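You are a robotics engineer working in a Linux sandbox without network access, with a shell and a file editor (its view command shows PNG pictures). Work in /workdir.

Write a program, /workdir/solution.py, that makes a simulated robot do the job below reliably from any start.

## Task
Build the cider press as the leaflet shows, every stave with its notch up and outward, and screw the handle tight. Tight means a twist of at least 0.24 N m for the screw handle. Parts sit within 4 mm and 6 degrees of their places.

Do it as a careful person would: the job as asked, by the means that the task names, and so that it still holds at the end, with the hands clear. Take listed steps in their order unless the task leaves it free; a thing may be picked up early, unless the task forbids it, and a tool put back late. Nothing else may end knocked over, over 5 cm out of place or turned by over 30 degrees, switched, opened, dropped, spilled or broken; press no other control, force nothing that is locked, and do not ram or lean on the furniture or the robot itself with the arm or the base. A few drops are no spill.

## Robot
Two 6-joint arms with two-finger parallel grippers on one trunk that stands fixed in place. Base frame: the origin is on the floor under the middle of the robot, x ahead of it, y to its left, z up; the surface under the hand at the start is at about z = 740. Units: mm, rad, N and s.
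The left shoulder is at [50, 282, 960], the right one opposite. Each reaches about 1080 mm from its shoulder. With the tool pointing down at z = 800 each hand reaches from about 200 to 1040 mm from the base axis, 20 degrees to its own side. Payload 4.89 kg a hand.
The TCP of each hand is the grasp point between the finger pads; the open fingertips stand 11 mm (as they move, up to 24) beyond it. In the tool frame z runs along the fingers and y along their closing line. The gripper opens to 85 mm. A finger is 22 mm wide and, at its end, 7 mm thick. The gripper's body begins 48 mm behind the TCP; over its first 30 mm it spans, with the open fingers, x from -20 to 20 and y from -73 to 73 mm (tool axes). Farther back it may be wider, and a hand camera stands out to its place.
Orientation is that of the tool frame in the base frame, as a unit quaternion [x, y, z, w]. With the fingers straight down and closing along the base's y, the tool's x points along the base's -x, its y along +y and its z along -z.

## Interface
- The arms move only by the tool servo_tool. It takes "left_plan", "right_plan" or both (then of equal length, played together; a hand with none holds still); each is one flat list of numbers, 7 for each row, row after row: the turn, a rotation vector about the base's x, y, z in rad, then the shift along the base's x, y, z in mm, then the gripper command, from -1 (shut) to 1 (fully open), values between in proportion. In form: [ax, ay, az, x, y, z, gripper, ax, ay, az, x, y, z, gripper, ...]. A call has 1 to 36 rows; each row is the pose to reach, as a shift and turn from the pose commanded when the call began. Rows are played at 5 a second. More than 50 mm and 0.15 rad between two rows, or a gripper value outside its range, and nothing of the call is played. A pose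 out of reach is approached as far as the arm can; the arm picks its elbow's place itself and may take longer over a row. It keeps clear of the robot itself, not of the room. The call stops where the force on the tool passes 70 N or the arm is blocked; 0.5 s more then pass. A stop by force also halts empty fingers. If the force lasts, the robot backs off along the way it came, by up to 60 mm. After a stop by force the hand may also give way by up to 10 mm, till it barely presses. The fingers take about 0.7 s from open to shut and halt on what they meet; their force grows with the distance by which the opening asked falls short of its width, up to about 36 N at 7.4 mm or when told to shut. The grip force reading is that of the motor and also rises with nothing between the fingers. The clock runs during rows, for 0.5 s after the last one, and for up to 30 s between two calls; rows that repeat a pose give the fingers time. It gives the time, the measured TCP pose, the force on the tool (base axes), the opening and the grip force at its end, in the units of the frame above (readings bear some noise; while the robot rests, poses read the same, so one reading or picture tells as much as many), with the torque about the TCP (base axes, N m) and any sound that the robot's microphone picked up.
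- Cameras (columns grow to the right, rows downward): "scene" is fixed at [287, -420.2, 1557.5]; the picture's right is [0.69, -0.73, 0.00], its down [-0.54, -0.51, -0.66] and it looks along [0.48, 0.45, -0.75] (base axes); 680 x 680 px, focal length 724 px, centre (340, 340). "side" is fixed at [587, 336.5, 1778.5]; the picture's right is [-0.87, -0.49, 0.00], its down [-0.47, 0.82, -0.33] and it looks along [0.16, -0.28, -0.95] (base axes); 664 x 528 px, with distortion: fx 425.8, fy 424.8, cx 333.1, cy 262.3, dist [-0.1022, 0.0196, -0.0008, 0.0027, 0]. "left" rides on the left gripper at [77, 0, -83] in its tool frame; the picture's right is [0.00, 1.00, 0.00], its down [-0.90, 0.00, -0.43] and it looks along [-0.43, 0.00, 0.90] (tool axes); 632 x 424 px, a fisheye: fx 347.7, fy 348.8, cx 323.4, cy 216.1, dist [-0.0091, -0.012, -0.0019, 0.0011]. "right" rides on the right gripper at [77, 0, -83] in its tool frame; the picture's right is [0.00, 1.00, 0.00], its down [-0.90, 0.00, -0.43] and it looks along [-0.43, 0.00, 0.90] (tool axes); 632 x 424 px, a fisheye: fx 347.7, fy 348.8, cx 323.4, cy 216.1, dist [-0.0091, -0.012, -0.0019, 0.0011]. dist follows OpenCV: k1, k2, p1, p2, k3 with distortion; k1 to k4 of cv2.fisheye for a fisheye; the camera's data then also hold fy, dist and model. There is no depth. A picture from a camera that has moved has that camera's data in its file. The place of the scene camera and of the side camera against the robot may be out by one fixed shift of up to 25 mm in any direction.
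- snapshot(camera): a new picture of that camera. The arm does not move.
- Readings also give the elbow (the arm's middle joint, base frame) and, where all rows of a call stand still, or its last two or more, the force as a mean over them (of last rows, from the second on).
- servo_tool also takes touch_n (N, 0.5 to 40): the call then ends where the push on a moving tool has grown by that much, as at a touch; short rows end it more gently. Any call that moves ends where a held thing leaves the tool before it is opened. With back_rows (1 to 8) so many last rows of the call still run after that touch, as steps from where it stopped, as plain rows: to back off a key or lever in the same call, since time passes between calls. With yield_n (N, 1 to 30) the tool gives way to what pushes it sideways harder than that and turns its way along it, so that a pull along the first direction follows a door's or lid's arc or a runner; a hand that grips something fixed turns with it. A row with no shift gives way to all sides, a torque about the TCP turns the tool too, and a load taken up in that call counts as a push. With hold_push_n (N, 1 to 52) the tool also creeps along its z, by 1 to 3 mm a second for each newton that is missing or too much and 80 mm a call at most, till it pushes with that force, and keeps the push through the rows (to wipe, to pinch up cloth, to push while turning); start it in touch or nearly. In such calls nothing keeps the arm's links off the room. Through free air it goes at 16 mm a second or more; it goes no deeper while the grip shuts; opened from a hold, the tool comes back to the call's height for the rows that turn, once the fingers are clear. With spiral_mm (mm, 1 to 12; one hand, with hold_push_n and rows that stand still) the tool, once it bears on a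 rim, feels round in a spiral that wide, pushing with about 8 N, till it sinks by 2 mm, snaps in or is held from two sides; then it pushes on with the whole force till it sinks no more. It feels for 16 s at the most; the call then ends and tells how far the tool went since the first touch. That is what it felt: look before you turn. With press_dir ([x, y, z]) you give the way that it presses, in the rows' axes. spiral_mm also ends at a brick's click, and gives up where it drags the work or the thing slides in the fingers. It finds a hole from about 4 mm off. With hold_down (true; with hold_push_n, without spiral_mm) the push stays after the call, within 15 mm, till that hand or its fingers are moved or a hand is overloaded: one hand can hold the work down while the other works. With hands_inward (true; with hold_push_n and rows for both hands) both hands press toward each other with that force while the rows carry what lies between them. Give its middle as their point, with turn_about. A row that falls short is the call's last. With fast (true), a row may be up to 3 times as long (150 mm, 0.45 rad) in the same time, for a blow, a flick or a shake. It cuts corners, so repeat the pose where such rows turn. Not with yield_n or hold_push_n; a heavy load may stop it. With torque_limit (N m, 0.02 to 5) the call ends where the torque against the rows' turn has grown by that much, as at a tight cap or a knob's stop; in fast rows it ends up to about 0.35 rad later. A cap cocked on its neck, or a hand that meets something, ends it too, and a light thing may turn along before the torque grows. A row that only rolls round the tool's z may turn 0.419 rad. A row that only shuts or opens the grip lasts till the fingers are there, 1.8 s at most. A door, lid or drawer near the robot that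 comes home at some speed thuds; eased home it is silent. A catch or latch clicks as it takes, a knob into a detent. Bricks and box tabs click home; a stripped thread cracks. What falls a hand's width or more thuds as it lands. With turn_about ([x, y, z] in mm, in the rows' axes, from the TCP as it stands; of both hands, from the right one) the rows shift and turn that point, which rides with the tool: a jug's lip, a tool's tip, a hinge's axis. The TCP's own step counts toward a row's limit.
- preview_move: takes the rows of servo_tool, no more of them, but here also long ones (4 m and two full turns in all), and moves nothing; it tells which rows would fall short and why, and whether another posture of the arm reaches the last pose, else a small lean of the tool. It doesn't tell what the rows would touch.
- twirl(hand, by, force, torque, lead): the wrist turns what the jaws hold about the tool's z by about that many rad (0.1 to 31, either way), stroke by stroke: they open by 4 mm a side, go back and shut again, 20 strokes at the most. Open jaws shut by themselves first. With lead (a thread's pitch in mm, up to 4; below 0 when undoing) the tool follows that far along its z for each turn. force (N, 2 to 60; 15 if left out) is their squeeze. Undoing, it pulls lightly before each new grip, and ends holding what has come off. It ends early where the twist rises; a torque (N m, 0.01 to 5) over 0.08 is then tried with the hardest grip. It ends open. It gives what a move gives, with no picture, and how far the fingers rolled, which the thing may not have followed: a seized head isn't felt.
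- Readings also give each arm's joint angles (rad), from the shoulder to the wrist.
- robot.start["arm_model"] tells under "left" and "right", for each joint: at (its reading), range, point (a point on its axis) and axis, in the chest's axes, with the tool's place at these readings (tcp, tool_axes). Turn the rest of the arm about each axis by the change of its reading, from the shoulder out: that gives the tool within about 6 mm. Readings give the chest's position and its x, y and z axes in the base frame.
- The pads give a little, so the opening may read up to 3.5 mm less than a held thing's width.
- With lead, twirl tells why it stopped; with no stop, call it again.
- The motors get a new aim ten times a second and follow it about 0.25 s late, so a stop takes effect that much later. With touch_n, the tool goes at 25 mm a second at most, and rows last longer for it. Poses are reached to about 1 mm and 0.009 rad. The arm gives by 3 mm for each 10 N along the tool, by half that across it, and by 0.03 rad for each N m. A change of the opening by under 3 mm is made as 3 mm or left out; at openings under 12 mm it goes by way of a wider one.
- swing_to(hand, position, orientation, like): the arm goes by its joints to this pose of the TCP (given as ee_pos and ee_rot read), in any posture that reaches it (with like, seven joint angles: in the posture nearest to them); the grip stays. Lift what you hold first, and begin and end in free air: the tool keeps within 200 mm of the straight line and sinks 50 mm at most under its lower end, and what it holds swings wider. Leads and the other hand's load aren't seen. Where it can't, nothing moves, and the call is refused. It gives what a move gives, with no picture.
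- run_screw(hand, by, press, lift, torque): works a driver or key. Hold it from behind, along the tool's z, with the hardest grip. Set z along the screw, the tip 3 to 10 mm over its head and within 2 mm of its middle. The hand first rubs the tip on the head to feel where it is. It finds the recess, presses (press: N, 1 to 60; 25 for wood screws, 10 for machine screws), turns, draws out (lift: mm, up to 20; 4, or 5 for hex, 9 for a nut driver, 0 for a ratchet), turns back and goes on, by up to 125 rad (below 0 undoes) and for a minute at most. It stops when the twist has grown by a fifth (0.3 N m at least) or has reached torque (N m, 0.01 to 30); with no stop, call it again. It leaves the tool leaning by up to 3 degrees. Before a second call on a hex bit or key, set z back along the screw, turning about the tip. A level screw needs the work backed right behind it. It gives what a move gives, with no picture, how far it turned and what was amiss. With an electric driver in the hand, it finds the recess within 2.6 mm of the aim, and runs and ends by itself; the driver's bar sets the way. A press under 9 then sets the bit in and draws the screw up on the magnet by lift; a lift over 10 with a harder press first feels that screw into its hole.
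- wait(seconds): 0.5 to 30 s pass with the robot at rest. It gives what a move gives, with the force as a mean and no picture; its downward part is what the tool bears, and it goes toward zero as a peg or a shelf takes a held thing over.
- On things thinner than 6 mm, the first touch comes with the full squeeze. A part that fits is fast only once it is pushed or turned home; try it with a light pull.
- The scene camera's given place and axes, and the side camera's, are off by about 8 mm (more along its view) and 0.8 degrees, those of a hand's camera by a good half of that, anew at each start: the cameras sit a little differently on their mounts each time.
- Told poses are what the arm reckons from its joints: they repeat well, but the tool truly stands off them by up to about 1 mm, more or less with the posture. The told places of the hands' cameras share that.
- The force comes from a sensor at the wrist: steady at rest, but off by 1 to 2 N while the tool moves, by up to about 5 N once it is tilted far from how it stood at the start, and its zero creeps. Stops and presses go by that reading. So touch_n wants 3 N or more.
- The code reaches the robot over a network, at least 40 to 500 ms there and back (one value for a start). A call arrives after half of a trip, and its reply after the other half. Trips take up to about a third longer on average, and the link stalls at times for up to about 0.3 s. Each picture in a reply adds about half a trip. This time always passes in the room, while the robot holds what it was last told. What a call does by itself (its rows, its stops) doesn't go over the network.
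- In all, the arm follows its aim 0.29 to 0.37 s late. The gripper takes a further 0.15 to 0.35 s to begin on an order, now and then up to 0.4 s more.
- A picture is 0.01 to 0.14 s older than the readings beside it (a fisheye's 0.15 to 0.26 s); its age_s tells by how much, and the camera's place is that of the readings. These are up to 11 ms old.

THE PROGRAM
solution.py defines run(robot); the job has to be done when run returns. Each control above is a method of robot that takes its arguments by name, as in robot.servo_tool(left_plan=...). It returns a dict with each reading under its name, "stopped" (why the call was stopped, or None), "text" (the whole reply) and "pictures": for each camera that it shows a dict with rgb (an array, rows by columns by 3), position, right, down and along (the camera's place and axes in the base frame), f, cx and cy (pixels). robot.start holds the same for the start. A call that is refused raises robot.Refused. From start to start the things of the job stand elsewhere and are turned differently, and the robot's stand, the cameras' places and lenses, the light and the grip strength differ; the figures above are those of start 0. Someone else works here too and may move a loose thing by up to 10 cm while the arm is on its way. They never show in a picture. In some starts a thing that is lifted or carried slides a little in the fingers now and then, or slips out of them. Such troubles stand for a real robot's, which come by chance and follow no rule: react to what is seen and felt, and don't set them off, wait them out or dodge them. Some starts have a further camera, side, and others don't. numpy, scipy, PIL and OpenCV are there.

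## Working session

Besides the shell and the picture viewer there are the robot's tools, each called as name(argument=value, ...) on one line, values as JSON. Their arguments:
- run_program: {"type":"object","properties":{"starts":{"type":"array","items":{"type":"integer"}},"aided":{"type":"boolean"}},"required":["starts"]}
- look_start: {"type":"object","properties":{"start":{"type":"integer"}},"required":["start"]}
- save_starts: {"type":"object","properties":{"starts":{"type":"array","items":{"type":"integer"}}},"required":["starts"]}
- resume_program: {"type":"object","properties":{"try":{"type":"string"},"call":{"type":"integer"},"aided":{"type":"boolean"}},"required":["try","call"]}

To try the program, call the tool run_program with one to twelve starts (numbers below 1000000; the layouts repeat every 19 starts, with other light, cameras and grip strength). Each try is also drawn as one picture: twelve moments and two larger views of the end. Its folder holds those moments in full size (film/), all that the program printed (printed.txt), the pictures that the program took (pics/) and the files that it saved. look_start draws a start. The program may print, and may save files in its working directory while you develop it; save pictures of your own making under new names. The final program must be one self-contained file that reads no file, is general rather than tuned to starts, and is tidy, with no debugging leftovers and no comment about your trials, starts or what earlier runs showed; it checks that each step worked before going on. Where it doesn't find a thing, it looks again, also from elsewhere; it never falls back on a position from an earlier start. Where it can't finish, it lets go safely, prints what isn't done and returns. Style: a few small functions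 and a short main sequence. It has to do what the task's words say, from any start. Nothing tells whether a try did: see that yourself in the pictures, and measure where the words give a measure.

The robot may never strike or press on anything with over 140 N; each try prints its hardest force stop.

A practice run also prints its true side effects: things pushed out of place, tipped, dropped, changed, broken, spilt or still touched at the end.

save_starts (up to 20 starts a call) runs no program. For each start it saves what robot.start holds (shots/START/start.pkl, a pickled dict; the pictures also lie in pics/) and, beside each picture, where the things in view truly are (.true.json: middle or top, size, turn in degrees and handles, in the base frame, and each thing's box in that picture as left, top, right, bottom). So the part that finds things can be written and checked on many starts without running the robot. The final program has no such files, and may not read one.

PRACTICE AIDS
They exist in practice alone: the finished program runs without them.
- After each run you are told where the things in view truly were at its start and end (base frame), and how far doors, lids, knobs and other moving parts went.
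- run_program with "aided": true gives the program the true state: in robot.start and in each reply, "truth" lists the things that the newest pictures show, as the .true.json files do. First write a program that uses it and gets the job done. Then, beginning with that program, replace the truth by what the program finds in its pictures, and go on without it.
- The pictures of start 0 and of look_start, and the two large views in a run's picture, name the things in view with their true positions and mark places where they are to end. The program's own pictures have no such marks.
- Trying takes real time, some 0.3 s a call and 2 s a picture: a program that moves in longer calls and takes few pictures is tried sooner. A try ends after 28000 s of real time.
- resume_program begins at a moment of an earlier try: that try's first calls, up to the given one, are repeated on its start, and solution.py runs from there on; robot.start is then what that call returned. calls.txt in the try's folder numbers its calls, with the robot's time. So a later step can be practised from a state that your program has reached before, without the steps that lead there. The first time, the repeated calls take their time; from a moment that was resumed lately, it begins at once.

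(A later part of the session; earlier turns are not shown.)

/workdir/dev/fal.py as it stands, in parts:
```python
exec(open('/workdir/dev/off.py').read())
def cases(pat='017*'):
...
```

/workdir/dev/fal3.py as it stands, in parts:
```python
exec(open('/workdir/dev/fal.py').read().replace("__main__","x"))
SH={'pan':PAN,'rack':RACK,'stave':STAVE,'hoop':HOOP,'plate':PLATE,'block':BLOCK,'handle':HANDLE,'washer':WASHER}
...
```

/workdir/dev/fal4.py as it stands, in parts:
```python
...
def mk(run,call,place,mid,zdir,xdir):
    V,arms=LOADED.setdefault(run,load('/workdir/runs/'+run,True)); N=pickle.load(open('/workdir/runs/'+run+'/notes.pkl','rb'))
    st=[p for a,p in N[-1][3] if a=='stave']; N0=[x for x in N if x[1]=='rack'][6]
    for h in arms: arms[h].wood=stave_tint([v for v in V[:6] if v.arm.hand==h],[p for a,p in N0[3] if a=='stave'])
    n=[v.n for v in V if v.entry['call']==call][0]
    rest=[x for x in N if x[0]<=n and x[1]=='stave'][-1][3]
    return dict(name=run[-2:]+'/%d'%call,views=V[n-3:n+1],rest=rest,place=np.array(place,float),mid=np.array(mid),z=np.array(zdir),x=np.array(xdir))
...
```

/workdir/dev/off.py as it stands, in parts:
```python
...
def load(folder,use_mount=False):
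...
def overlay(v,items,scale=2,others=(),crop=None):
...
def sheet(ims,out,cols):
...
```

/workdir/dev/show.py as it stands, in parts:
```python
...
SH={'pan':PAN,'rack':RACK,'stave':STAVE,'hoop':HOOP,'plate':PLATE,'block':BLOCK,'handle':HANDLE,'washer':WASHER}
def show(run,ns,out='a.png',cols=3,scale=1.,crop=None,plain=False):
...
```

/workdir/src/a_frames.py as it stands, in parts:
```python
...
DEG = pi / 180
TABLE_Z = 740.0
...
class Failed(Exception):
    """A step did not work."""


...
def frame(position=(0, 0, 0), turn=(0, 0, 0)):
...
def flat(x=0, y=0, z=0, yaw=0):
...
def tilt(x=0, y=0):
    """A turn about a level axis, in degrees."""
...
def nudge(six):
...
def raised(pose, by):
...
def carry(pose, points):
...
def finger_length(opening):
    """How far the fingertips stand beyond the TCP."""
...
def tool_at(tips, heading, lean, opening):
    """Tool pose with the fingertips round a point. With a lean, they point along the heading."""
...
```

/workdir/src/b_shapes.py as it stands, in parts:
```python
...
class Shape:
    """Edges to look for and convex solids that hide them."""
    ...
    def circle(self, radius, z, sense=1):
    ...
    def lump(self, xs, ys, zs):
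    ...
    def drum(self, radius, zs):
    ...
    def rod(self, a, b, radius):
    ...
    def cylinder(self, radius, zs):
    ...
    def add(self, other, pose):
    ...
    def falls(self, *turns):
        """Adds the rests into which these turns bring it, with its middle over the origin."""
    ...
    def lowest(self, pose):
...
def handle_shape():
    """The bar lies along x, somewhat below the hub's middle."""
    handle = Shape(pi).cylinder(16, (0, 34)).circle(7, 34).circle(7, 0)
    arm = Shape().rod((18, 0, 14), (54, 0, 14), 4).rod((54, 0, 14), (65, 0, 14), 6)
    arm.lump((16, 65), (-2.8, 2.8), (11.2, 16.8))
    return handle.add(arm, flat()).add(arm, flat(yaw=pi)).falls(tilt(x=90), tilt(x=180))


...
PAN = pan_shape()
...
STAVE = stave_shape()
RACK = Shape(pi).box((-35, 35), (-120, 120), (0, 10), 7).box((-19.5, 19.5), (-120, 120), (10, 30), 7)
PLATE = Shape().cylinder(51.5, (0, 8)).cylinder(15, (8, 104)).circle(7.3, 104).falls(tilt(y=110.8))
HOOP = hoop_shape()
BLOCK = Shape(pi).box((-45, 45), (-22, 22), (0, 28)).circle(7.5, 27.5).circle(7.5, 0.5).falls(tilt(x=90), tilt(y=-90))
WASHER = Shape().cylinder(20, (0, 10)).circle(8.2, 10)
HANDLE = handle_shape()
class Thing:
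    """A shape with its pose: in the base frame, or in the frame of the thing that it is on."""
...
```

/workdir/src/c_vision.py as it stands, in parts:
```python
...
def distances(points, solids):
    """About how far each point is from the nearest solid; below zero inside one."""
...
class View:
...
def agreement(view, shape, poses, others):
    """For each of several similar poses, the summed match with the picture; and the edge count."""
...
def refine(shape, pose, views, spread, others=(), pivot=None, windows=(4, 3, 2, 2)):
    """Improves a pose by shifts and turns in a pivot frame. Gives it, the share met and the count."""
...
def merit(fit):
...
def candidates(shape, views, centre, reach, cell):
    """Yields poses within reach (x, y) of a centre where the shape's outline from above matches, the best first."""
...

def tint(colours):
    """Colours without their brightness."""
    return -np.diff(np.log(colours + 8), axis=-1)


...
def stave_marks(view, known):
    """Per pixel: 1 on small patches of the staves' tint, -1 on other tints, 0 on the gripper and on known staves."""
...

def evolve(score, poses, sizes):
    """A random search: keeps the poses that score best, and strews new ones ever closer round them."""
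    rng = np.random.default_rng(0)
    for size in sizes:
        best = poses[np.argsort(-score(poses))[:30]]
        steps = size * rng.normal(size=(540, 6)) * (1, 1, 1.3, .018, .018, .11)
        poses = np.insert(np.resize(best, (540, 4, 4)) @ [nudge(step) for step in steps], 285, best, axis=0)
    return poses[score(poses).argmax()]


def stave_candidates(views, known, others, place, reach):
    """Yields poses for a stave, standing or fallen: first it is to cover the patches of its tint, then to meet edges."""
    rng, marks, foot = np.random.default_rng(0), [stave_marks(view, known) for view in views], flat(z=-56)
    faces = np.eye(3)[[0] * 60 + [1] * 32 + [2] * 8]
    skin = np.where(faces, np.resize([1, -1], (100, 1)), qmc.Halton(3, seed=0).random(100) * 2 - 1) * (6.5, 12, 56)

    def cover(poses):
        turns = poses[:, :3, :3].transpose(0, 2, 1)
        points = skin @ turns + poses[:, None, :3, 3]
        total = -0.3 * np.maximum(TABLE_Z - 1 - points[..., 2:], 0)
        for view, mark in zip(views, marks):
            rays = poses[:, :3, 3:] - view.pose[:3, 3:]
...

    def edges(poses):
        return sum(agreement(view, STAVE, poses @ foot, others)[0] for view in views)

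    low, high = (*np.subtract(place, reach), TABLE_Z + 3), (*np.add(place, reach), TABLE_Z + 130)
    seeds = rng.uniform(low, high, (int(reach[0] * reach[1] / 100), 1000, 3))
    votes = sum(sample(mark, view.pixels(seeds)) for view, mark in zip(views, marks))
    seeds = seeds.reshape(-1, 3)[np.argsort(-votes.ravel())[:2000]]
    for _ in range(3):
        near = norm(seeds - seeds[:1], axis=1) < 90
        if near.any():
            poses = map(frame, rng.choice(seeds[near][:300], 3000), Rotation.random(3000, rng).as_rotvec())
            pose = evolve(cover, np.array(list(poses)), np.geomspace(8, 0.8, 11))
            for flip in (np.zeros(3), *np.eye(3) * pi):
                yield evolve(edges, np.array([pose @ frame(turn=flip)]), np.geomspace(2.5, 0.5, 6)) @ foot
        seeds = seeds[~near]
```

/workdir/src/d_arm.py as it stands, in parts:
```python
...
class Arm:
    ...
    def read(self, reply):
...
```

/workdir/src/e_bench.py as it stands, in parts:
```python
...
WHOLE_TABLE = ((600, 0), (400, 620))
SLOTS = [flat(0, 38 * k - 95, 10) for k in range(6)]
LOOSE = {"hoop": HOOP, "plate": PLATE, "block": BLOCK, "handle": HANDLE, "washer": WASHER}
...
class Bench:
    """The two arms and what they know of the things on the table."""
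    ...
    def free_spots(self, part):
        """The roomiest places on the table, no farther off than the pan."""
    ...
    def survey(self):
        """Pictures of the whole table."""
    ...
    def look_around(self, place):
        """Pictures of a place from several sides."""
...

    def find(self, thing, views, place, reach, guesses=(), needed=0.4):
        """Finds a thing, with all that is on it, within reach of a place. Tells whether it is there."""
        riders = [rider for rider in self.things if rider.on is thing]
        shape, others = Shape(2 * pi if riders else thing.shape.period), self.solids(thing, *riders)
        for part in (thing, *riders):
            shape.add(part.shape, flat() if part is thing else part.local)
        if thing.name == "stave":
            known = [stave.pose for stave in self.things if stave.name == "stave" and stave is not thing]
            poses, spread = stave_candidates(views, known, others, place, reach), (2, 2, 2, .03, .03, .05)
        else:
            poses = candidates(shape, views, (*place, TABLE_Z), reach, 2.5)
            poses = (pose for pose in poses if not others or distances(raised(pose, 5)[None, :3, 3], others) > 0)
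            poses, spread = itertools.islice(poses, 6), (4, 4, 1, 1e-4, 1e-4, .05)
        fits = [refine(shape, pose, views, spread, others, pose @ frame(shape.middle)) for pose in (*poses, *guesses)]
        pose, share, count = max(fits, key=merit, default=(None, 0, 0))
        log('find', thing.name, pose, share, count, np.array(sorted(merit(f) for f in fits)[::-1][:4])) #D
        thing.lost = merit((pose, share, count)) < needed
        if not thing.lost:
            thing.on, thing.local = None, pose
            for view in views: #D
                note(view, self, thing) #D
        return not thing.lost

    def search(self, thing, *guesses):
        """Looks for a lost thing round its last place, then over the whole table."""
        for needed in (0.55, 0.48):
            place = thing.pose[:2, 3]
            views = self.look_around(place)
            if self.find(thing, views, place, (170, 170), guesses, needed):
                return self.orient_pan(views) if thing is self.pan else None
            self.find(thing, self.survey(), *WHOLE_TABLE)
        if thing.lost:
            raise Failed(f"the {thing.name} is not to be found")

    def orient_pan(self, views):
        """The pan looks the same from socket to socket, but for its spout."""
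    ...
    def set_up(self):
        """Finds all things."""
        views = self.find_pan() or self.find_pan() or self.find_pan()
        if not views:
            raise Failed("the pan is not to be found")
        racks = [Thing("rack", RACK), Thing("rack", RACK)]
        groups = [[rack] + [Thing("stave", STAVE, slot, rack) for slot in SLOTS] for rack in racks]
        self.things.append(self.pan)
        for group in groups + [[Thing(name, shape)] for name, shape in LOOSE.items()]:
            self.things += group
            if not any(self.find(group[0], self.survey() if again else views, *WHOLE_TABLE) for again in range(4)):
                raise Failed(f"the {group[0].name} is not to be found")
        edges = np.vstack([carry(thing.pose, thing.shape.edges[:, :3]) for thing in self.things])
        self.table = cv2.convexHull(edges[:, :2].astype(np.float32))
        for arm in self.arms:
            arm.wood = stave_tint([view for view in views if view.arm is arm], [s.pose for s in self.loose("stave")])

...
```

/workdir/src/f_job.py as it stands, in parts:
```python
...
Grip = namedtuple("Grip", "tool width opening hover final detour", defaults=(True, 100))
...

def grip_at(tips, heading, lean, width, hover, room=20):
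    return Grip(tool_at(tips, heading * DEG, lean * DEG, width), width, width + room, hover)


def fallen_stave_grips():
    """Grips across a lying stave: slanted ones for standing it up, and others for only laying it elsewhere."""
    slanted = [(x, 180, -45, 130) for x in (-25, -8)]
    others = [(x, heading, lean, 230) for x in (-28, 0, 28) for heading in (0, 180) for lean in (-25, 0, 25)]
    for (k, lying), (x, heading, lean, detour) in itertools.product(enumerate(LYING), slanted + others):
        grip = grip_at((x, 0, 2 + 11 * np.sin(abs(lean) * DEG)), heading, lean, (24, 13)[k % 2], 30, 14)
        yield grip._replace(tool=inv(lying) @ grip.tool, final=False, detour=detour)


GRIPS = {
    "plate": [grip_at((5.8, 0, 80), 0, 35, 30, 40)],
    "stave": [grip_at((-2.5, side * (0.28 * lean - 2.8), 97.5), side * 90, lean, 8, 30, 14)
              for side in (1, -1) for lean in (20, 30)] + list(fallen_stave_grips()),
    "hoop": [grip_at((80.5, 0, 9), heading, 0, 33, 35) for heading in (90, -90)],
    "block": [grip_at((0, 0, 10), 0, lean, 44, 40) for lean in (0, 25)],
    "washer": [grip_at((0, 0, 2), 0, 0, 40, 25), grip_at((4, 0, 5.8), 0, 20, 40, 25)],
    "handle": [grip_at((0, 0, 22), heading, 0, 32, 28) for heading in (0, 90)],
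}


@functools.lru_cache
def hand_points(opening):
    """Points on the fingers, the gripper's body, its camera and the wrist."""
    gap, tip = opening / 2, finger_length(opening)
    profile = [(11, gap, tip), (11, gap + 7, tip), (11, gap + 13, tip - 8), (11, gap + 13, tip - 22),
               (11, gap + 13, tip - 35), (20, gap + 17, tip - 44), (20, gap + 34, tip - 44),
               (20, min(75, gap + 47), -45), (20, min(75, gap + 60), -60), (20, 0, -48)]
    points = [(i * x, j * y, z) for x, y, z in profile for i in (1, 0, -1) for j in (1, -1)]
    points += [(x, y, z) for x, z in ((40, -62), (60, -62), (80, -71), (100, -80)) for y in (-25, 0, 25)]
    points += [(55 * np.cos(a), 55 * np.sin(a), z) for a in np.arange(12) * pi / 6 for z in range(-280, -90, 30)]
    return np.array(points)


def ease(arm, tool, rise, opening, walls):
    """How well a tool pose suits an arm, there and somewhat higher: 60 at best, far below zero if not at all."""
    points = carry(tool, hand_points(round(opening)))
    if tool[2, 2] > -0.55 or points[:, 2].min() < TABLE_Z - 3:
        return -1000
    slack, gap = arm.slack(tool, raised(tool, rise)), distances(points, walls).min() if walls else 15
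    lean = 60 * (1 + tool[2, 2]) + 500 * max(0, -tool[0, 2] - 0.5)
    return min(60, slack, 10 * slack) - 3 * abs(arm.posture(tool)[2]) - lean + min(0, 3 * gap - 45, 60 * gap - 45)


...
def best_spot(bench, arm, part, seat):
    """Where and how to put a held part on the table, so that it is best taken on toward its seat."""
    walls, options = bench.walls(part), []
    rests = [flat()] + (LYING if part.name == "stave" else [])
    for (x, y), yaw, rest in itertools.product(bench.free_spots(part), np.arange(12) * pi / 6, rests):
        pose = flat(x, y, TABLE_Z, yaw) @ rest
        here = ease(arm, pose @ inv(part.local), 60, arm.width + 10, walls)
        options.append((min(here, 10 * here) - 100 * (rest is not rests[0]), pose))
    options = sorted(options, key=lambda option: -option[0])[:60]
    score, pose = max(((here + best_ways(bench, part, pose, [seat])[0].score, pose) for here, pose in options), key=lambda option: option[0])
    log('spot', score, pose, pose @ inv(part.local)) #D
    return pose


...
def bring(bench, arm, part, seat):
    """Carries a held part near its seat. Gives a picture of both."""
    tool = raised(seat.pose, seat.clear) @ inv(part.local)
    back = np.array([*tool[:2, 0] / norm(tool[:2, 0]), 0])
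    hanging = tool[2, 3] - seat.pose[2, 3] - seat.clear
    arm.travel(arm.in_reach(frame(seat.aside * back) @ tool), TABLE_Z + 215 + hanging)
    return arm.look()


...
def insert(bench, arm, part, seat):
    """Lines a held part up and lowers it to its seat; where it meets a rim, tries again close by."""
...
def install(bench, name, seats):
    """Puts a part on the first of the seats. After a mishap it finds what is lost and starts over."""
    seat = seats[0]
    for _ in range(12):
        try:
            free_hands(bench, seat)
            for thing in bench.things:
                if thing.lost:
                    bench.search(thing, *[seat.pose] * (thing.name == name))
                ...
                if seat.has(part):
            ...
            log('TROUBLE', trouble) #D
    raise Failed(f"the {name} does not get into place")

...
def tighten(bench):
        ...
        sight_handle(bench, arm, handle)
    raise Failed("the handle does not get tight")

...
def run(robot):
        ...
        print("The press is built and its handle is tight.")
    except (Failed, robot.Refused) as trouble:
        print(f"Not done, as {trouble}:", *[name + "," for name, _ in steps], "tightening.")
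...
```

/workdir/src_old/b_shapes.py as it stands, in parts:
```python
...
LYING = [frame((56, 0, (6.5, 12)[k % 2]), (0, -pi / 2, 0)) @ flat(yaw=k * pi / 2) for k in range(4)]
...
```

```bash
cd /workdir && python3 - <<'EOF'
def sub(f,a,b):
    s=open(f).read(); assert s.count(a)==1,(f,a,s.count(a)); open(f,'w').write(s.replace(a,b))
f='src/e_bench.py'
sub(f,'''        if thing.name == "stave":
            known = [stave.pose for stave in self.things if stave.name == "stave" and stave is not thing]
            poses, spread = stave_candidates(views, known, others, place, reach), (2, 2, 2, .03, .03, .05)
        else:
            poses = candidates(shape, views, (*place, TABLE_Z), reach, 2.5)
            poses = (pose for pose in poses if not others or distances(raised(pose, 5)[None, :3, 3], others) > 0)
            poses, spread = itertools.islice(poses, 6), (4, 4, 1, 1e-4, 1e-4, .05)
        fits = [refine(shape, pose, views, spread, others, pose @ frame(shape.middle)) for pose in (*poses, *guesses)]
''','''        if thing.name == "stave":
            known = [stave.pose for stave in self.things if stave.name == "stave" and stave is not thing]
            poses, spread = stave_candidates(views, known, others, place, reach), (2, 2, 2, .03, .03, .05)
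        elif thing.lost and thing.name in LOOSE:
            poses, spread = fallen_candidates(thing.shape, views, others, place, reach), (2, 2, 2, .03, .03, .03)
        else:
            poses, spread = level_candidates(shape, views, others, place, reach), (4, 4, 1, 1e-4, 1e-4, .05)
        fits = [refine(shape, pose, views, spread, others, pose @ frame(shape.middle)) for pose in (*poses, *guesses)]
''')
f='src/c_vision.py'
sub(f,'''def tint(colours):''','''def level_candidates(shape, views, others, place, reach, count=6):
    """The best few poses on the table that lie outside the other things."""
    poses = candidates(shape, views, (*place, TABLE_Z), reach, 2.5)
    return itertools.islice((pose for pose in poses if not others or distances(pose[None, :3, 3] + (0, 0, 5), others) > 0), count)


def evolve(score, poses, sizes, turns):
    """A random search: keeps the poses that score best, and strews new ones ever closer round them."""
    rng = np.random.default_rng(0)
    for size in sizes:
        best = poses[np.argsort(-score(poses))[:30]]
        steps = size * rng.normal(size=(540, 6)) * (1, 1, 1.3, *turns)
        poses = np.insert(np.resize(best, (540, 4, 4)) @ [nudge(step) for step in steps], 285, best, axis=0)
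    return poses[score(poses).argmax()]


def settle(shape, views, others, pose, sizes, turns):
    """Shifts and turns a pose about the shape's middle till it meets most edges."""
    back = frame(-shape.middle)
    return evolve(lambda poses: sum(agreement(view, shape, poses @ back, others)[0] for view in views),
                  np.array([pose @ inv(back)]), sizes, turns) @ back


def fallen_candidates(shape, views, others, place, reach):
    """Yields poses for a part that may have tipped over, or may lean on something."""
    for rest in shape.rests:
        lying = shape if rest is shape.rests[0] else Shape(2 * pi).add(shape, rest)
        for pose in level_candidates(lying, views, others, place, reach, 3):
            yield pose @ rest
            yield settle(shape, views, others, pose @ rest, np.geomspace(4, 0.5, 8), (.025, .025, .025))


def tint(colours):''')
s=open(f).read()
a=s.index('def evolve(score, poses, sizes):'); b=s.index('def stave_candidates')
s=s[:a]+s[b:]
open(f,'w').write(s)
sub(f,'''    rng, marks, foot = np.random.default_rng(0), [stave_marks(view, known) for view in views], flat(z=-56)
''','''    rng, marks, spin = np.random.default_rng(0), [stave_marks(view, known) for view in views], (.018, .018, .11)
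''')
sub(f,'''    def edges(poses):
        return sum(agreement(view, STAVE, poses @ foot, others)[0] for view in views)

''','')
sub(f,'np.geomspace(8, 0.8, 11))','np.geomspace(8, 0.8, 11), spin)')
sub(f,'''                yield evolve(edges, np.array([pose @ frame(turn=flip)]), np.geomspace(2.5, 0.5, 6)) @ foot
''','''                yield settle(STAVE, views, others, pose @ frame(turn=flip) @ flat(z=-56), np.geomspace(2.5, 0.5, 6), spin)
''')
sub('src/b_shapes.py','circle(7.5, 27.5).circle(7.5, 0.5)','circle(7.5, 28).circle(7.5, 0)')
f='src/f_job.py'
s=open(f).read()
a=s.index('def grip_at'); b=s.index('@functools.lru_cache')
s=s[:a]+'''def grip_at(tips, heading, lean, width, hover, room=20):
    return Grip(tool_at(tips, heading * DEG, lean * DEG, width), width, width + room, hover)


def turning_grip(rest, tips, heading, lean, width, detour):
    """A grip on a part as it lies in one of its rests, for putting it down another way."""
    grip = grip_at(tips, heading, lean, width, 30, 14 if width < 25 else 20)
    return grip._replace(tool=inv(rest) @ grip.tool, final=False, detour=detour)


def fallen_stave_grips():
    """Grips across a lying stave: slanted ones for standing it up, and others for only laying it elsewhere."""
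    slanted = [(x, 180, -45, 130) for x in (-25, -8)]
    others = [(x, heading, lean, 230) for x in (-28, 0, 28) for heading in (0, 180) for lean in (-25, 0, 25)]
    return [turning_grip(rest, (x, 0, 2 + 11 * np.sin(abs(lean) * DEG)), heading, lean, width, detour)
            for rest, width in zip(STAVE.rests[1:], (24, 13, 24, 13)) for x, heading, lean, detour in slanted + others]


GRIPS = {
    "plate": [grip_at((5.8, 0, 80), 0, 35, 30, 40),
              turning_grip(PLATE.rests[1], (14, 0, 19), 0, -55, 30, 130),
              *[turning_grip(PLATE.rests[1], (27, 0, 14), 0, lean, 30, 230) for lean in (-30, -10)]],
    "stave": [grip_at((-2.5, side * (0.28 * lean - 2.8), 97.5), side * 90, lean, 8, 30, 14)
              for side in (1, -1) for lean in (20, 30)] + fallen_stave_grips(),
    "hoop": [grip_at((80.5, 0, 9), heading, 0, 33, 35) for heading in (90, -90)],
    "block": [*[grip_at((0, 0, 10), 0, lean, 44, 40) for lean in (0, 25)],
              turning_grip(BLOCK.rests[2], (2, 0, 65), 180, 45, 44, 130),
              turning_grip(BLOCK.rests[2], (0, 0, 70), 0, 0, 44, 230),
              *[turning_grip(BLOCK.rests[1], (20 * side, 0, 24), 90 - 90 * side, -45, 28, 260) for side in (1, -1)],
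              *[turning_grip(BLOCK.rests[1], (0, 0, 22), heading, 0, 28, 360) for heading in (0, 180)]],
    "washer": [grip_at((0, 0, 2), 0, 0, 40, 25), grip_at((4, 0, 5.8), 0, 20, 40, 25)],
    "handle": [*[grip_at((0, 0, 22), heading, 0, 32, 28) for heading in (0, 90)],
               turning_grip(HANDLE.rests[1], (0, -6, 16), -90, -45, 32, 130),
               *[turning_grip(HANDLE.rests[1], (0, 0, 5), heading, 0, 34, 230) for heading in (0, 180)],
               turning_grip(HANDLE.rests[2], (0, 0, 28.5), 90, 45, 32, 260),
               turning_grip(HANDLE.rests[2], (0, 0, 14), 0, 0, 32, 360)],
}


'''+s[b:]
open(f,'w').write(s)
sub(f,'tool[2, 2] > -0.55','tool[2, 2] > -0.5')
sub(f,'''    rests = [flat()] + (LYING if part.name == "stave" else [])
    for (x, y), yaw, rest in itertools.product(bench.free_spots(part), np.arange(12) * pi / 6, rests):''','''    for (x, y), yaw, rest in itertools.product(bench.free_spots(part), np.arange(12) * pi / 6, part.shape.rests):''')
sub(f,'(rest is not rests[0])','(rest is not part.shape.rests[0])')
sub(f,'''    hanging = tool[2, 3] - seat.pose[2, 3] - seat.clear
''','''    hanging = max(pose[2, 3] - part.shape.lowest(pose @ part.local) for pose in (arm.pose, tool))
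''')
EOF
cat > dev/reg.py <<'EOF'
"""offline regression of the first finds on logged surveys"""
exec(open('/workdir/dev/off.py').read())
import multiprocessing as mp, re
OUT=[]
def log(*a): OUT.append(a)
def note(*a): pass
def one(run):
    try: V,arms=load(run,True); N=pickle.load(open(run+'/notes.pkl','rb'))
    except Exception as e: return None
    if len(V)<14 or 'told' not in V[0].entry or not N or N[0][0]!=0: return None
    b=Bench.__new__(Bench); b.pan=Thing('pan',PAN,dict(N[0][3])['pan']); b.things=[b.pan]
    pp=next(candidates(PAN,V[:6],(600,0,TABLE_Z),(400,400),3)); s='%s pan %.0f'%(run[-12:],norm((pp-b.pan.pose)[:2,3]))
    racks=[Thing("rack",RACK),Thing("rack",RACK)]
    groups=[[r]+[Thing("stave",STAVE,sl,r) for sl in SLOTS] for r in racks]
    old=[(x[1],x[2]) for x in N if x[0]==0]
    for g in groups+[[Thing(n,sh)] for n,sh in LOOSE.items()]:
        b.things+=g; OUT.clear(); ok=b.find(g[0],V[:6],*WHOLE_TABLE); m=OUT[-1][-1]
        d=min([norm((p-g[0].pose)[:2,3]) for n,p in old if n==g[0].name]+[999]) if ok else -1
        s+=' | %s %.0f %.2f/%.2f'%(g[0].name[:2],d,m[0],m[m<m[0]-1e-9][0] if g[0].name!='rack' else m[2])
    return s
if __name__=='__main__':
    with mp.Pool(6) as p:
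        for r in p.imap(one,sorted(glob.glob('/workdir/runs/01[2-9]*')+glob.glob('/workdir/runs/0[2-9]*'))):
            if r: print(r,flush=True)
EOF
nproc; time OMP_NUM_THREADS=1 OPENBLAS_NUM_THREADS=1 python3 dev/reg.py
```

```text
2multiprocessing.pool.RemoteTraceback: 
"""
Traceback (most recent call last):
  File "/workdir/dev/reg.py", line 17, in one
    b.things+=g; OUT.clear(); ok=b.find(g[0],V[:6],*WHOLE_TABLE); m=OUT[-1][-1]
                                 ~~~~~~^^^^^^^^^^^^^^^^^^^^^^^^^
  File "src", line 763, in find
  File "src", line 708, in solids
  File "src", line 262, in solids
  File "src", line 251, in pose
ValueError: matmul: Input operand 0 does not have enough dimensions (has 0, gufunc core with signature (n?,k),(k,m?)->(n?,m?) requires 1)
"""

The above exception was the direct cause of the following exception:

Traceback (most recent call last):
  File "/workdir/dev/reg.py", line 23, in <module>
    for r in p.imap(one,sorted(glob.glob('/workdir/runs/01[2-9]*')+glob.glob('/workdir/runs/0[2-9]*'))):
             ~~~~~~^^^^^^^^^^^^^^^^^^^^^^^^^^^^^^^^^^^^^^^^^^^^^^^^^^^^^^^^^^^^^^^^^^^^^^^^^^^^^^^^^^^^
ValueError: matmul: Input operand 0 does not have enough dimensions (has 0, gufunc core with signature (n?,k),(k,m?)->(n?,m?) requires 1)

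real	0m38.566s
user	1m8.532s
sys	0m6.513s
```

```bash
cd /workdir && sed -i 's/        d=min(/        if not ok: b.things=b.things[:-len(g)]\n        d=min(/; s/mp.Pool(6)/mp.Pool(2)/' dev/reg.py && time OMP_NUM_THREADS=1 OPENBLAS_NUM_THREADS=1 python3 dev/reg.py
```

```text
/015_start26 pan 1 | ra -1 0.36/0.23 | ra -1 0.36/0.23 | ho -1 0.28/0.28 | pl -1 0.33/0.32 | bl -1 0.34/0.32 | ha -1 0.36/0.28 | wa -1 0.33/0.32
/016_start28 pan 1 | ra 0 0.78/0.70 | ra 0 0.77/0.53 | ho 0 0.65/0.37 | pl 0 0.81/0.23 | bl 0 0.77/0.42 | ha 0 0.71/0.32 | wa 0 0.76/0.23
/016_start32 pan 3 | ra 0 0.61/0.52 | ra 582 0.51/0.46 | ho 0 0.64/0.36 | pl 0 0.61/0.29 | bl 0 0.56/0.32 | ha 0 0.52/0.25 | wa 0 0.67/0.33
/016_start38 pan 3 | ra 0 0.75/0.65 | ra 0 0.68/0.59 | ho 0 0.68/0.35 | pl 0 0.70/0.24 | bl 0 0.69/0.47 | ha 0 0.62/0.33 | wa 0 0.75/0.26
/016_start39 pan 1 | ra 0 0.75/0.65 | ra 0 0.74/0.63 | ho 0 0.65/0.35 | pl 0 0.80/0.24 | bl 0 0.74/0.35 | ha 0 0.64/0.33 | wa 0 0.72/0.31
/017_start29 pan 1 | ra 0 0.73/0.66 | ra 0 0.73/0.55 | ho 0 0.65/0.38 | pl 0 0.71/0.23 | bl 0 0.70/0.35 | ha 0 0.57/0.32 | wa 0 0.68/0.30
/017_start30 pan 0 | ra 0 0.78/0.65 | ra 0 0.77/0.64 | ho 0 0.66/0.35 | pl 0 0.84/0.23 | bl 0 0.79/0.47 | ha 0 0.76/0.29 | wa 0 0.75/0.29
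/017_start32 pan 1 | ra 0 0.77/0.66 | ra 0 0.69/0.57 | ho 0 0.64/0.38 | pl 0 0.76/0.26 | bl 0 0.75/0.34 | ha 0 0.63/0.30 | wa 0 0.64/0.28
/017_start33 pan 2 | ra 0 0.69/0.60 | ra 0 0.60/0.50 | ho 0 0.64/0.32 | pl 0 0.66/0.26 | bl 0 0.58/0.39 | ha 0 0.54/0.27 | wa 0 0.67/0.31
/017_start35 pan 1 | ra 0 0.77/0.64 | ra 0 0.70/0.55 | ho 0 0.63/0.32 | pl 0 0.79/0.20 | bl 0 0.72/0.45 | ha 0 0.61/0.24 | wa 0 0.72/0.28
/017_start38 pan 1 | ra 0 0.78/0.68 | ra 0 0.77/0.65 | ho 0 0.68/0.37 | pl 0 0.79/0.30 | bl 0 0.73/0.45 | ha 0 0.69/0.33 | wa 0 0.77/0.23
/018_start33 pan 2 | ra 0 0.66/0.55 | ra 0 0.53/0.46 | ho 0 0.64/0.33 | pl 0 0.57/0.24 | bl 7 0.50/0.30 | ha 0 0.49/0.25 | wa 0 0.50/0.32
/018_start38 pan 1 | ra 0 0.78/0.68 | ra 0 0.77/0.66 | ho 0 0.66/0.34 | pl 0 0.77/0.28 | bl 0 0.76/0.47 | ha 0 0.69/0.32 | wa 0 0.77/0.31
/019_start47 pan 1 | ra 0 0.74/0.67 | ra 0 0.70/0.54 | ho 0 0.61/0.33 | pl 0 0.76/0.23 | bl 0 0.74/0.44 | ha 0 0.63/0.30 | wa 0 0.73/0.27
/019_start48 pan 1 | ra 0 0.66/0.55 | ra 0 0.61/0.53 | ho 0 0.61/0.35 | pl 0 0.73/0.16 | bl 0 0.63/0.36 | ha 0 0.60/0.33 | wa 0 0.74/0.27
/019_start50 pan 2 | ra 0 0.64/0.53 | ra 0 0.53/0.46 | ho 0 0.53/0.34 | pl 0 0.78/0.27 | bl 0 0.44/0.33 | ha 0 0.47/0.36 | wa 0 0.61/0.35
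/019_start57 pan 2 | ra 0 0.81/0.71 | ra 0 0.81/0.67 | ho 0 0.67/0.34 | pl 0 0.78/0.31 | bl 0 0.73/0.45 | ha 0 0.71/0.32 | wa 0 0.80/0.27
real	4m3.549s
user	7m34.627s
sys	0m8.986s
```

```bash
cd /workdir && python3 - <<'EOF'
def sub(f,a,b):
    s=open(f).read(); assert s.count(a)==1,(f,a,s.count(a)); open(f,'w').write(s.replace(a,b))
f='src/e_bench.py'
sub(f,'''    def find(self, thing, views, place, reach, guesses=(), needed=0.4):
        """Finds a thing, with all that is on it, within reach of a place. Tells whether it is there."""''','''    def find(self, thing, views, place, reach, guesses=(), needed=0.5):
        """Takes the best pose for a thing, with all that is on it, within reach of a place. Tells whether it is sure."""''')
sub(f,'''        pose, share, count = max(fits, key=merit, default=(None, 0, 0))
        log('find', thing.name, pose, share, count, np.array(sorted(merit(f) for f in fits)[::-1][:4])) #D
        thing.lost = merit((pose, share, count)) < needed
        if not thing.lost:
            thing.on, thing.local = None, pose
            for view in views: #D
                note(view, self, thing) #D
        return not thing.lost
''','''        best = max(fits, key=merit)
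        log('find', thing.name, *best, np.array(sorted(merit(f) for f in fits)[::-1][:4])) #D
        thing.on, thing.local, thing.lost = None, best[0], merit(best) < needed
        [note(view, self, thing) for view in views] #D
        return not thing.lost
''')
sub(f,'''        for needed in (0.55, 0.48):
            place = thing.pose[:2, 3]
            views = self.look_around(place)
            if self.find(thing, views, place, (170, 170), guesses, needed):
                return self.orient_pan(views) if thing is self.pan else None
            self.find(thing, self.survey(), *WHOLE_TABLE)
        if thing.lost:
            raise Failed(f"the {thing.name} is not to be found")
''','''        for again, needed in enumerate((0.55, 0.52, 0.48, 0.44)):
            if again:
                self.find(thing, self.survey(), *WHOLE_TABLE, needed=1)
            place = thing.pose[:2, 3]
            views = self.look_around(place)
            if self.find(thing, views, place, (170, 170), guesses, needed):
                return self.orient_pan(views) if thing is self.pan else None
        raise Hopeless(f"the {thing.name} is not to be found")
''')
sub(f,'''            raise Failed("the pan is not to be found")''','''            raise Hopeless("the pan is not to be found")''')
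sub(f,'''            if not any(self.find(group[0], self.survey() if again else views, *WHOLE_TABLE) for again in range(4)):
                raise Failed(f"the {group[0].name} is not to be found")
''','''            if not self.find(group[0], views, *WHOLE_TABLE):
                self.search(group[0])
''')
sub('src/a_frames.py','''    """A step did not work."""
''','''    """A step did not work, but may be tried again."""


class Hopeless(Exception):
    """The job can't be finished."""
''')
f='src/f_job.py'
sub(f,'''    raise Failed(f"the {name} does not get into place")''','''    raise Hopeless(f"the {name} does not get into place")''')
sub(f,'''    raise Failed("the handle does not get tight")''','''    raise Hopeless("the handle does not get tight")''')
sub(f,'except (Failed, robot.Refused)','except (Failed, Hopeless, robot.Refused)')
EOF
cat > dev/tip.py <<'EOF'
exec(open('/workdir/dev/show.py').read().replace("__main__","x"))
def log(*a): print(*[x if not isinstance(x,np.ndarray) or x.shape!=(4,4) else (x[:3,3].round(1),x[:3,2].round(2),x[:3,0].round(2)) for x in a])
def note(*a): pass
def bench_at(run,n,name):
    V,arms=load(run,True); N=[x for x in pickle.load(open(run+'/notes.pkl','rb')) if x[0]<=n and x[1]==name][-1]
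    b=Bench.__new__(Bench); b.things=[Thing(a,SH[a],p) for a,p in N[3]]; t=Thing(name,SH[name],N[2]); t.lost=True; b.things.append(t); b.pan=b.things[0]
    return V,b,t
if __name__=='__main__':
    V,b,t=bench_at('/workdir/runs/019_start47',111,'handle'); ims=[]
    for a,c in ((111,115),(121,125),(115,121)):
        t.lost=True; t0=time.time(); b.find(t,V[a:c],*(((590,-157),(170,170)) if c-a==4 else WHOLE_TABLE)); print(time.time()-t0)
        if a==111:
            ims=[overlay(v,[(HANDLE,t.pose)],4,crop=(640,560)) for v in V[a:c]]
            print('flipped',merit(refine(HANDLE,t.pose@frame((0,0,34),(pi,0,0))@flat(z=0),V[a:c],(2,2,2,.03,.03,.03),[],t.pose@frame(HANDLE.middle))),merit(refine(HANDLE,t.pose@frame((0,0,28),(pi,0,0))@flat(z=0),V[a:c],(2,2,2,.03,.03,.03),[],t.pose@frame(HANDLE.middle))))
    sheet(ims,'a.png',2)
EOF
python3 dev/tip.py
```

```text
find handle (array([ 628.4, -144.9,  754.5]), array([0.95, 0.3 , 0.02]), array([-0.3 ,  0.95, -0.  ])) 0.656140350877193 570 [0.56 0.55 0.4  0.39]
5.151594161987305
flipped 0.46706586826347307 0.39520958083832336
find handle (array([ 628.2, -145.1,  754.3]), array([0.95, 0.3 , 0.02]), array([-0.3 ,  0.95,  0.02])) 0.6625659050966608 569 [0.56 0.52 0.38 0.37]
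4.6093058586120605
find handle (array([ 627.4, -143.8,  754.8]), array([0.98, 0.21, 0.  ]), array([-0.21,  0.98, -0.04])) 0.5618131868131868 728 [0.49 0.48 0.44 0.37]
11.65229082107544
```

View /workdir/v/a.png

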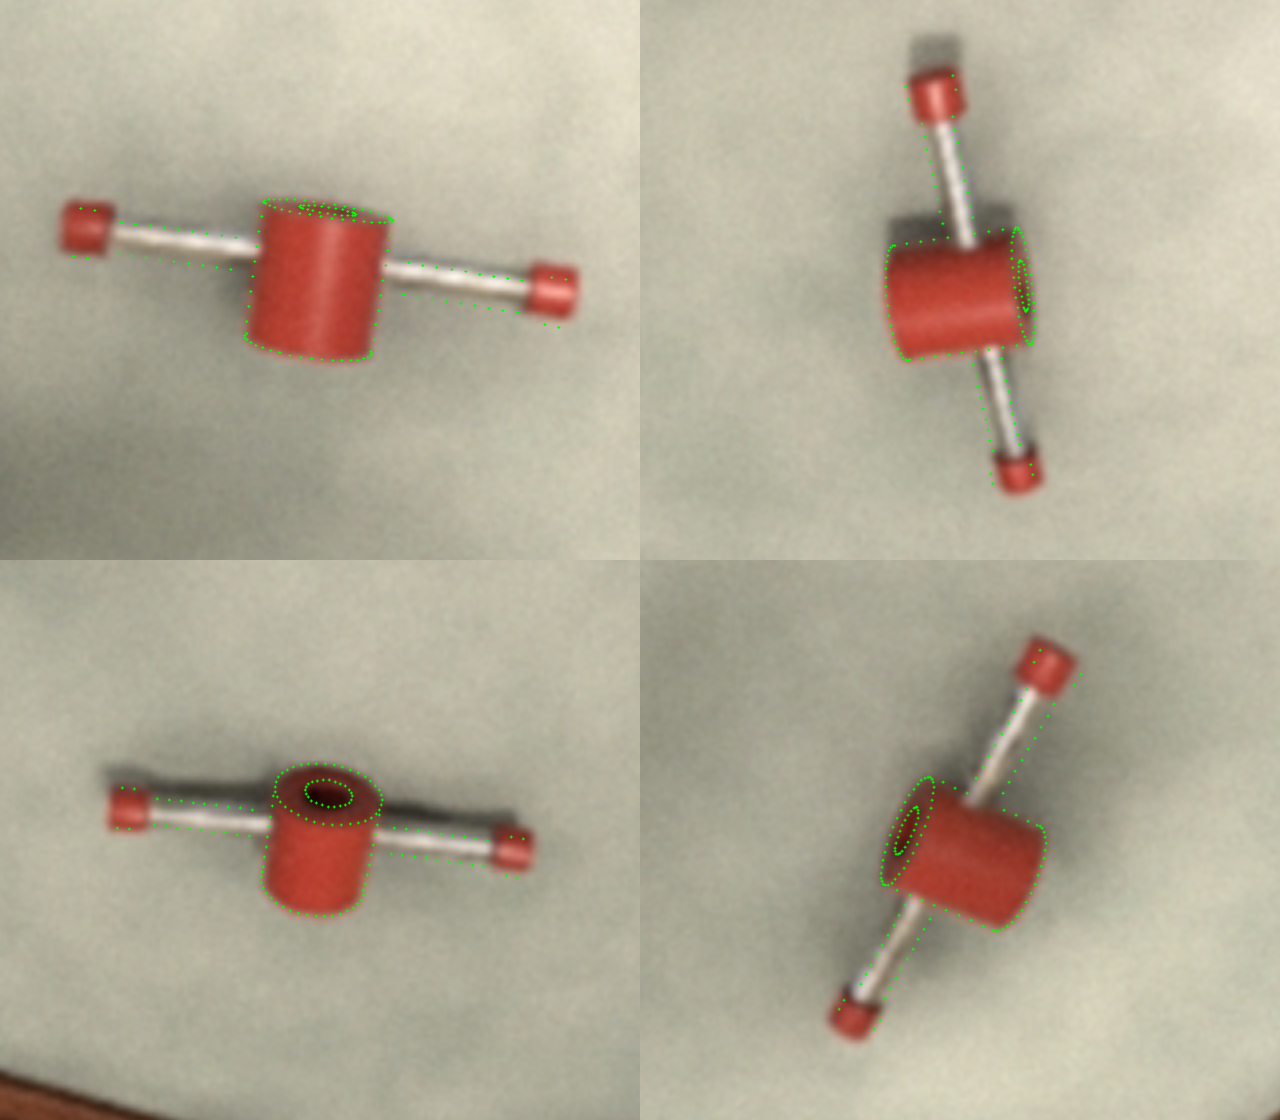

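```bash
cd /workdir && cat > /tmp/hb.py <<'EOF'
exec(open('/workdir/dev/tip.py').read().replace("__main__'",'x\''))
V,b,t=bench_at('/workdir/runs/019_start47',111,'handle'); vs=V[111:115]; b.find(t,vs,(590,-157),(170,170))
def mk(z=12,r=4,k0=54,k1=65,kr=6,hole=7):
    h=Shape(pi).cylinder(16,(0,34)).circle(hole,34).circle(hole,0)
    arm=Shape().cylinder(kr,(k0,k1)).rod((0,0,18),(0,0,k0),r).drum(r,(16,k0))
    for s in (90,-90): h.add(arm,flat(z=z)@tilt(y=s))
    return h
def ev(**k):
    sh=mk(**k); p,s,c=refine(sh,t.pose,vs,(2,2,2,.03,.03,.03),[],t.pose@frame(sh.middle)); a=[agreement(v,sh,p[None],[]) for v in vs]
    return '%.2f/%.3f'%(s,sum(x[0][0] for x in a)/sum(x[1] for x in a))
for n,vals in dict(z=(10,11,11.5,12,12.5,13,14),r=(3,3.5,4,4.5),k0=(52,53,54,55,56),k1=(63,64,65,66,67),kr=(5.5,6,6.5,7),hole=(6,6.5,7,7.5,8)).items(): print(n,[(v,ev(**{n:v})) for v in vals])
EOF
python3 /tmp/hb.py
```

```text
find handle (array([ 628.4, -144.9,  754.5]), array([0.95, 0.3 , 0.02]), array([-0.3 ,  0.95, -0.  ])) 0.656140350877193 570 [0.56 0.55 0.4  0.39]
z [(10, '0.57/0.483'), (11, '0.55/0.503'), (11.5, '0.54/0.506'), (12, '0.54/0.508'), (12.5, '0.56/0.508'), (13, '0.57/0.503'), (14, '0.56/0.479')]
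r [(3, '0.55/0.527'), (3.5, '0.53/0.517'), (4, '0.54/0.508'), (4.5, '0.57/0.502')]
k0 [(52, '0.63/0.538'), (53, '0.59/0.533'), (54, '0.54/0.508'), (55, '0.55/0.479'), (56, '0.54/0.457')]
k1 [(63, '0.57/0.499'), (64, '0.59/0.510'), (65, '0.54/0.508'), (66, '0.51/0.496'), (67, '0.48/0.469')]
kr [(5.5, '0.54/0.499'), (6, '0.54/0.508'), (6.5, '0.57/0.504'), (7, '0.57/0.497')]
hole [(6, '0.54/0.505'), (6.5, '0.54/0.506'), (7, '0.54/0.508'), (7.5, '0.54/0.510'), (8, '0.55/0.511')]
```

```bash
cd /workdir && python3 - <<'EOF'
s=open('/tmp/hb.py').read()
s=s.replace('def mk(z=12,r=4,k0=54,k1=65,kr=6,hole=7)','def mk(z=12,r=3.5,k0=52,k1=64,kr=6,hole=7)')
s=s[:s.index('for n,vals')]+'''for n,vals in dict(z=(11,11.5,12,12.5,13),r=(2.5,3,3.5,4,4.5),k0=(51,51.5,52,52.5,53),k1=(63,63.5,64,64.5),kr=(5.5,6,6.5,7)).items(): print(n,[(v,ev(**{n:v})) for v in vals])
sh=mk(); p=refine(sh,t.pose,vs,(2,2,2,.03,.03,.03),[],t.pose@frame(sh.middle))[0]
sheet([overlay(v,[(sh,p)],4,crop=(640,400)) for v in (vs[0],vs[2])],'a.png',2)
'''
open('/tmp/hb.py','w').write(s)
EOF
python3 /tmp/hb.py
```

```text
find handle (array([ 628.4, -144.9,  754.5]), array([0.95, 0.3 , 0.02]), array([-0.3 ,  0.95, -0.  ])) 0.656140350877193 570 [0.56 0.55 0.4  0.39]
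z [(11, '0.64/0.541'), (11.5, '0.63/0.548'), (12, '0.62/0.552'), (12.5, '0.62/0.550'), (13, '0.65/0.540')]
r [(2.5, '0.69/0.565'), (3, '0.63/0.560'), (3.5, '0.62/0.552'), (4, '0.65/0.545'), (4.5, '0.67/0.539')]
k0 [(51, '0.61/0.537'), (51.5, '0.62/0.547'), (52, '0.62/0.552'), (52.5, '0.62/0.548'), (53, '0.63/0.543')]
k1 [(63, '0.62/0.537'), (63.5, '0.64/0.546'), (64, '0.62/0.552'), (64.5, '0.60/0.551')]
kr [(5.5, '0.61/0.547'), (6, '0.62/0.552'), (6.5, '0.62/0.548'), (7, '0.59/0.540')]
```

View /workdir/v/a.png

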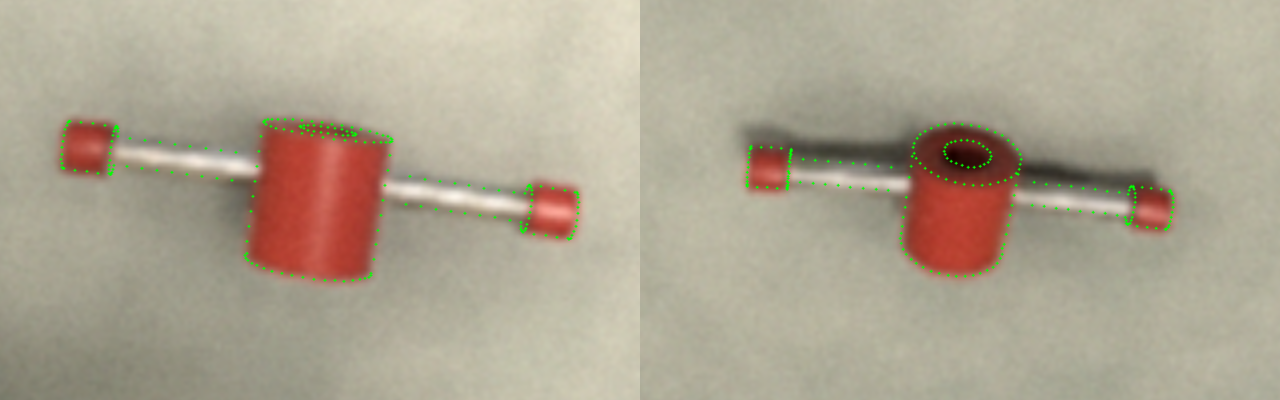

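```bash
cd /workdir && python3 - <<'EOF'
def sub(f,a,b):
    s=open(f).read(); assert s.count(a)==1,(f,a,s.count(a)); open(f,'w').write(s.replace(a,b))
sub('src/b_shapes.py','''    arm = Shape().rod((18, 0, 14), (54, 0, 14), 4).rod((54, 0, 14), (65, 0, 14), 6)
    arm.lump((16, 65), (-2.8, 2.8), (11.2, 16.8))
    return handle.add(arm, flat()).add(arm, flat(yaw=pi)).falls(tilt(x=90), tilt(x=180))
''','''    arm = Shape().cylinder(6, (52, 64)).rod((0, 0, 18), (0, 0, 52), 4).drum(3.8, (16, 52))
    for side in (90, -90):
        handle.add(arm, flat(z=12) @ tilt(y=side))
    return handle.falls(tilt(x=90), tilt(x=180))
''')
f='src/f_job.py'
sub(f,'(0, -6, 16), -90, -45, 32, 130','(0, -4.5, 16), -90, -45, 32, 130')
sub(f,'(0, 0, 28.5), 90, 45, 32, 260','(0, 0, 29.3), 90, 45, 32, 260')
sub(f,'grip_at((0, 0, 22), heading, 0, 32, 28)','grip_at((0, 0, 20), heading, 0, 32, 30)')
EOF
cat > /tmp/chk.py <<'EOF'
exec(open('/workdir/dev/off.py').read())
for n in ('plate','block','handle'):
    sh=LOOSE[n]
    for g in GRIPS[n]:
        tip=carry(g.tool,np.array([0,0,finger_length(g.width)])); s='%s d%d tip %s dir %s cam %s |'%(n,g.detour,tip.round(1),g.tool[:3,2].round(2),g.tool[:3,0].round(2))
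        for r in sh.rests:
            best=max(((carry(r@flat(yaw=y)@g.tool,hand_points(round(g.opening)))[:,2].min(),(r@flat(yaw=y)@g.tool)[2,2]) for y in ([0,pi] if sh.period else [0])),key=lambda x:-x[1]); s+=' %.1f/%.2f'%best
        print(s,'| self %.1f'%distances(carry(g.tool,hand_points(round(g.opening))),sh.solids).min())
EOF
python3 /tmp/chk.py
```

```text
plate d100 tip [ 5.8  0.  80. ] dir [ 0.57  0.   -0.82] cam [-0.82  0.   -0.57] | 75.8/-0.82 -5.9/-0.25 | self 10.3
plate d130 tip [ 7.7  0.  69.9] dir [ 0.83  0.   -0.56] cam [-0.56  0.   -0.83] | 45.2/-0.56 11.4/-0.57 | self 10.2
plate d230 tip [ 7.7  0.  83.8] dir [ 0.99  0.   -0.16] cam [-0.16  0.   -0.99] | 1.6/-0.16 10.7/-0.87 | self 10.2
plate d230 tip [ 7.7  0.  83.8] dir [0.98 0.   0.19] cam [ 0.19  0.   -0.98] | -33.7/0.19 14.6/-0.98 | self 10.2
block d100 tip [ 0.  0. 10.] dir [ 0.  0. -1.] cam [-1.  0. -0.] | 13.9/-1.00 -53.0/-0.00 -10.0/-0.00 | self 10.0
block d100 tip [ 0.  0. 10.] dir [ 0.42  0.   -0.91] cam [-0.91  0.   -0.42] | 8.9/-0.91 -53.0/-0.00 36.7/-0.42 | self 10.0
block d130 tip [20.  0. 12.] dir [-0.71  0.    0.71] cam [-0.71 -0.   -0.71] | -240.2/0.71 -53.0/-0.00 60.0/-0.71 | self 10.0
block d230 tip [25.  0. 14.] dir [-1.  0. -0.] cam [-0.  0.  1.] | -41.0/-0.00 -53.0/-0.00 73.9/-1.00 | self 10.0
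block d260 tip [20.  2. 14.] dir [-0.71 -0.71 -0.  ] cam [-0.71  0.71  0.  ] | -61.0/-0.00 17.9/-0.71 58.9/-0.71 | self 10.0
block d260 tip [-20.   2.  14.] dir [ 0.71 -0.71  0.  ] cam [0.71 0.71 0.  ] | -61.0/0.00 17.9/-0.71 58.9/-0.71 | self 10.0
block d360 tip [ 0.  0. 14.] dir [ 0. -1. -0.] cam [-1. -0. -0.] | -61.0/-0.00 24.4/-1.00 -10.0/-0.00 | self 10.0
block d360 tip [ 0.  0. 14.] dir [-0. -1. -0.] cam [ 1. -0.  0.] | -61.0/-0.00 24.4/-1.00 -10.0/-0.00 | self 10.0
handle d100 tip [ 0.  0. 20.] dir [ 0.  0. -1.] cam [-1.  0. -0.] | 22.7/-1.00 -59.1/-0.00 -289.0/1.00 | self 10.2
handle d100 tip [ 0.  0. 20.] dir [ 0.  0. -1.] cam [-0. -1. -0.] | 22.7/-1.00 -39.1/-0.00 -289.0/1.00 | self 7.0
handle d130 tip [ 0.   0.1 21.5] dir [-0.   -0.71 -0.71] cam [-0.    0.71 -0.71] | 15.6/-0.71 10.1/-0.71 -240.7/0.71 | self 6.7
handle d230 tip [  0.  -10.9  17. ] dir [ 0. -1. -0.] cam [-1. -0. -0.] | -58.0/-0.00 7.9/-1.00 -58.0/-0.00 | self 10.0
handle d230 tip [  0.  -10.9  17. ] dir [-0. -1. -0.] cam [ 1. -0.  0.] | -58.0/-0.00 7.9/-1.00 -58.0/-0.00 | self 10.0
handle d260 tip [0.  0.  4.7] dir [ 0.   -0.71  0.71] cam [-0.    0.71  0.71] | -248.5/0.71 10.1/-0.71 23.4/-0.71 | self 5.6
handle d360 tip [ 0. -0. 20.] dir [ 0. -0.  1.] cam [-1. -0.  0.] | -283.0/1.00 -59.1/-0.00 16.7/-1.00 | self 10.2
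```

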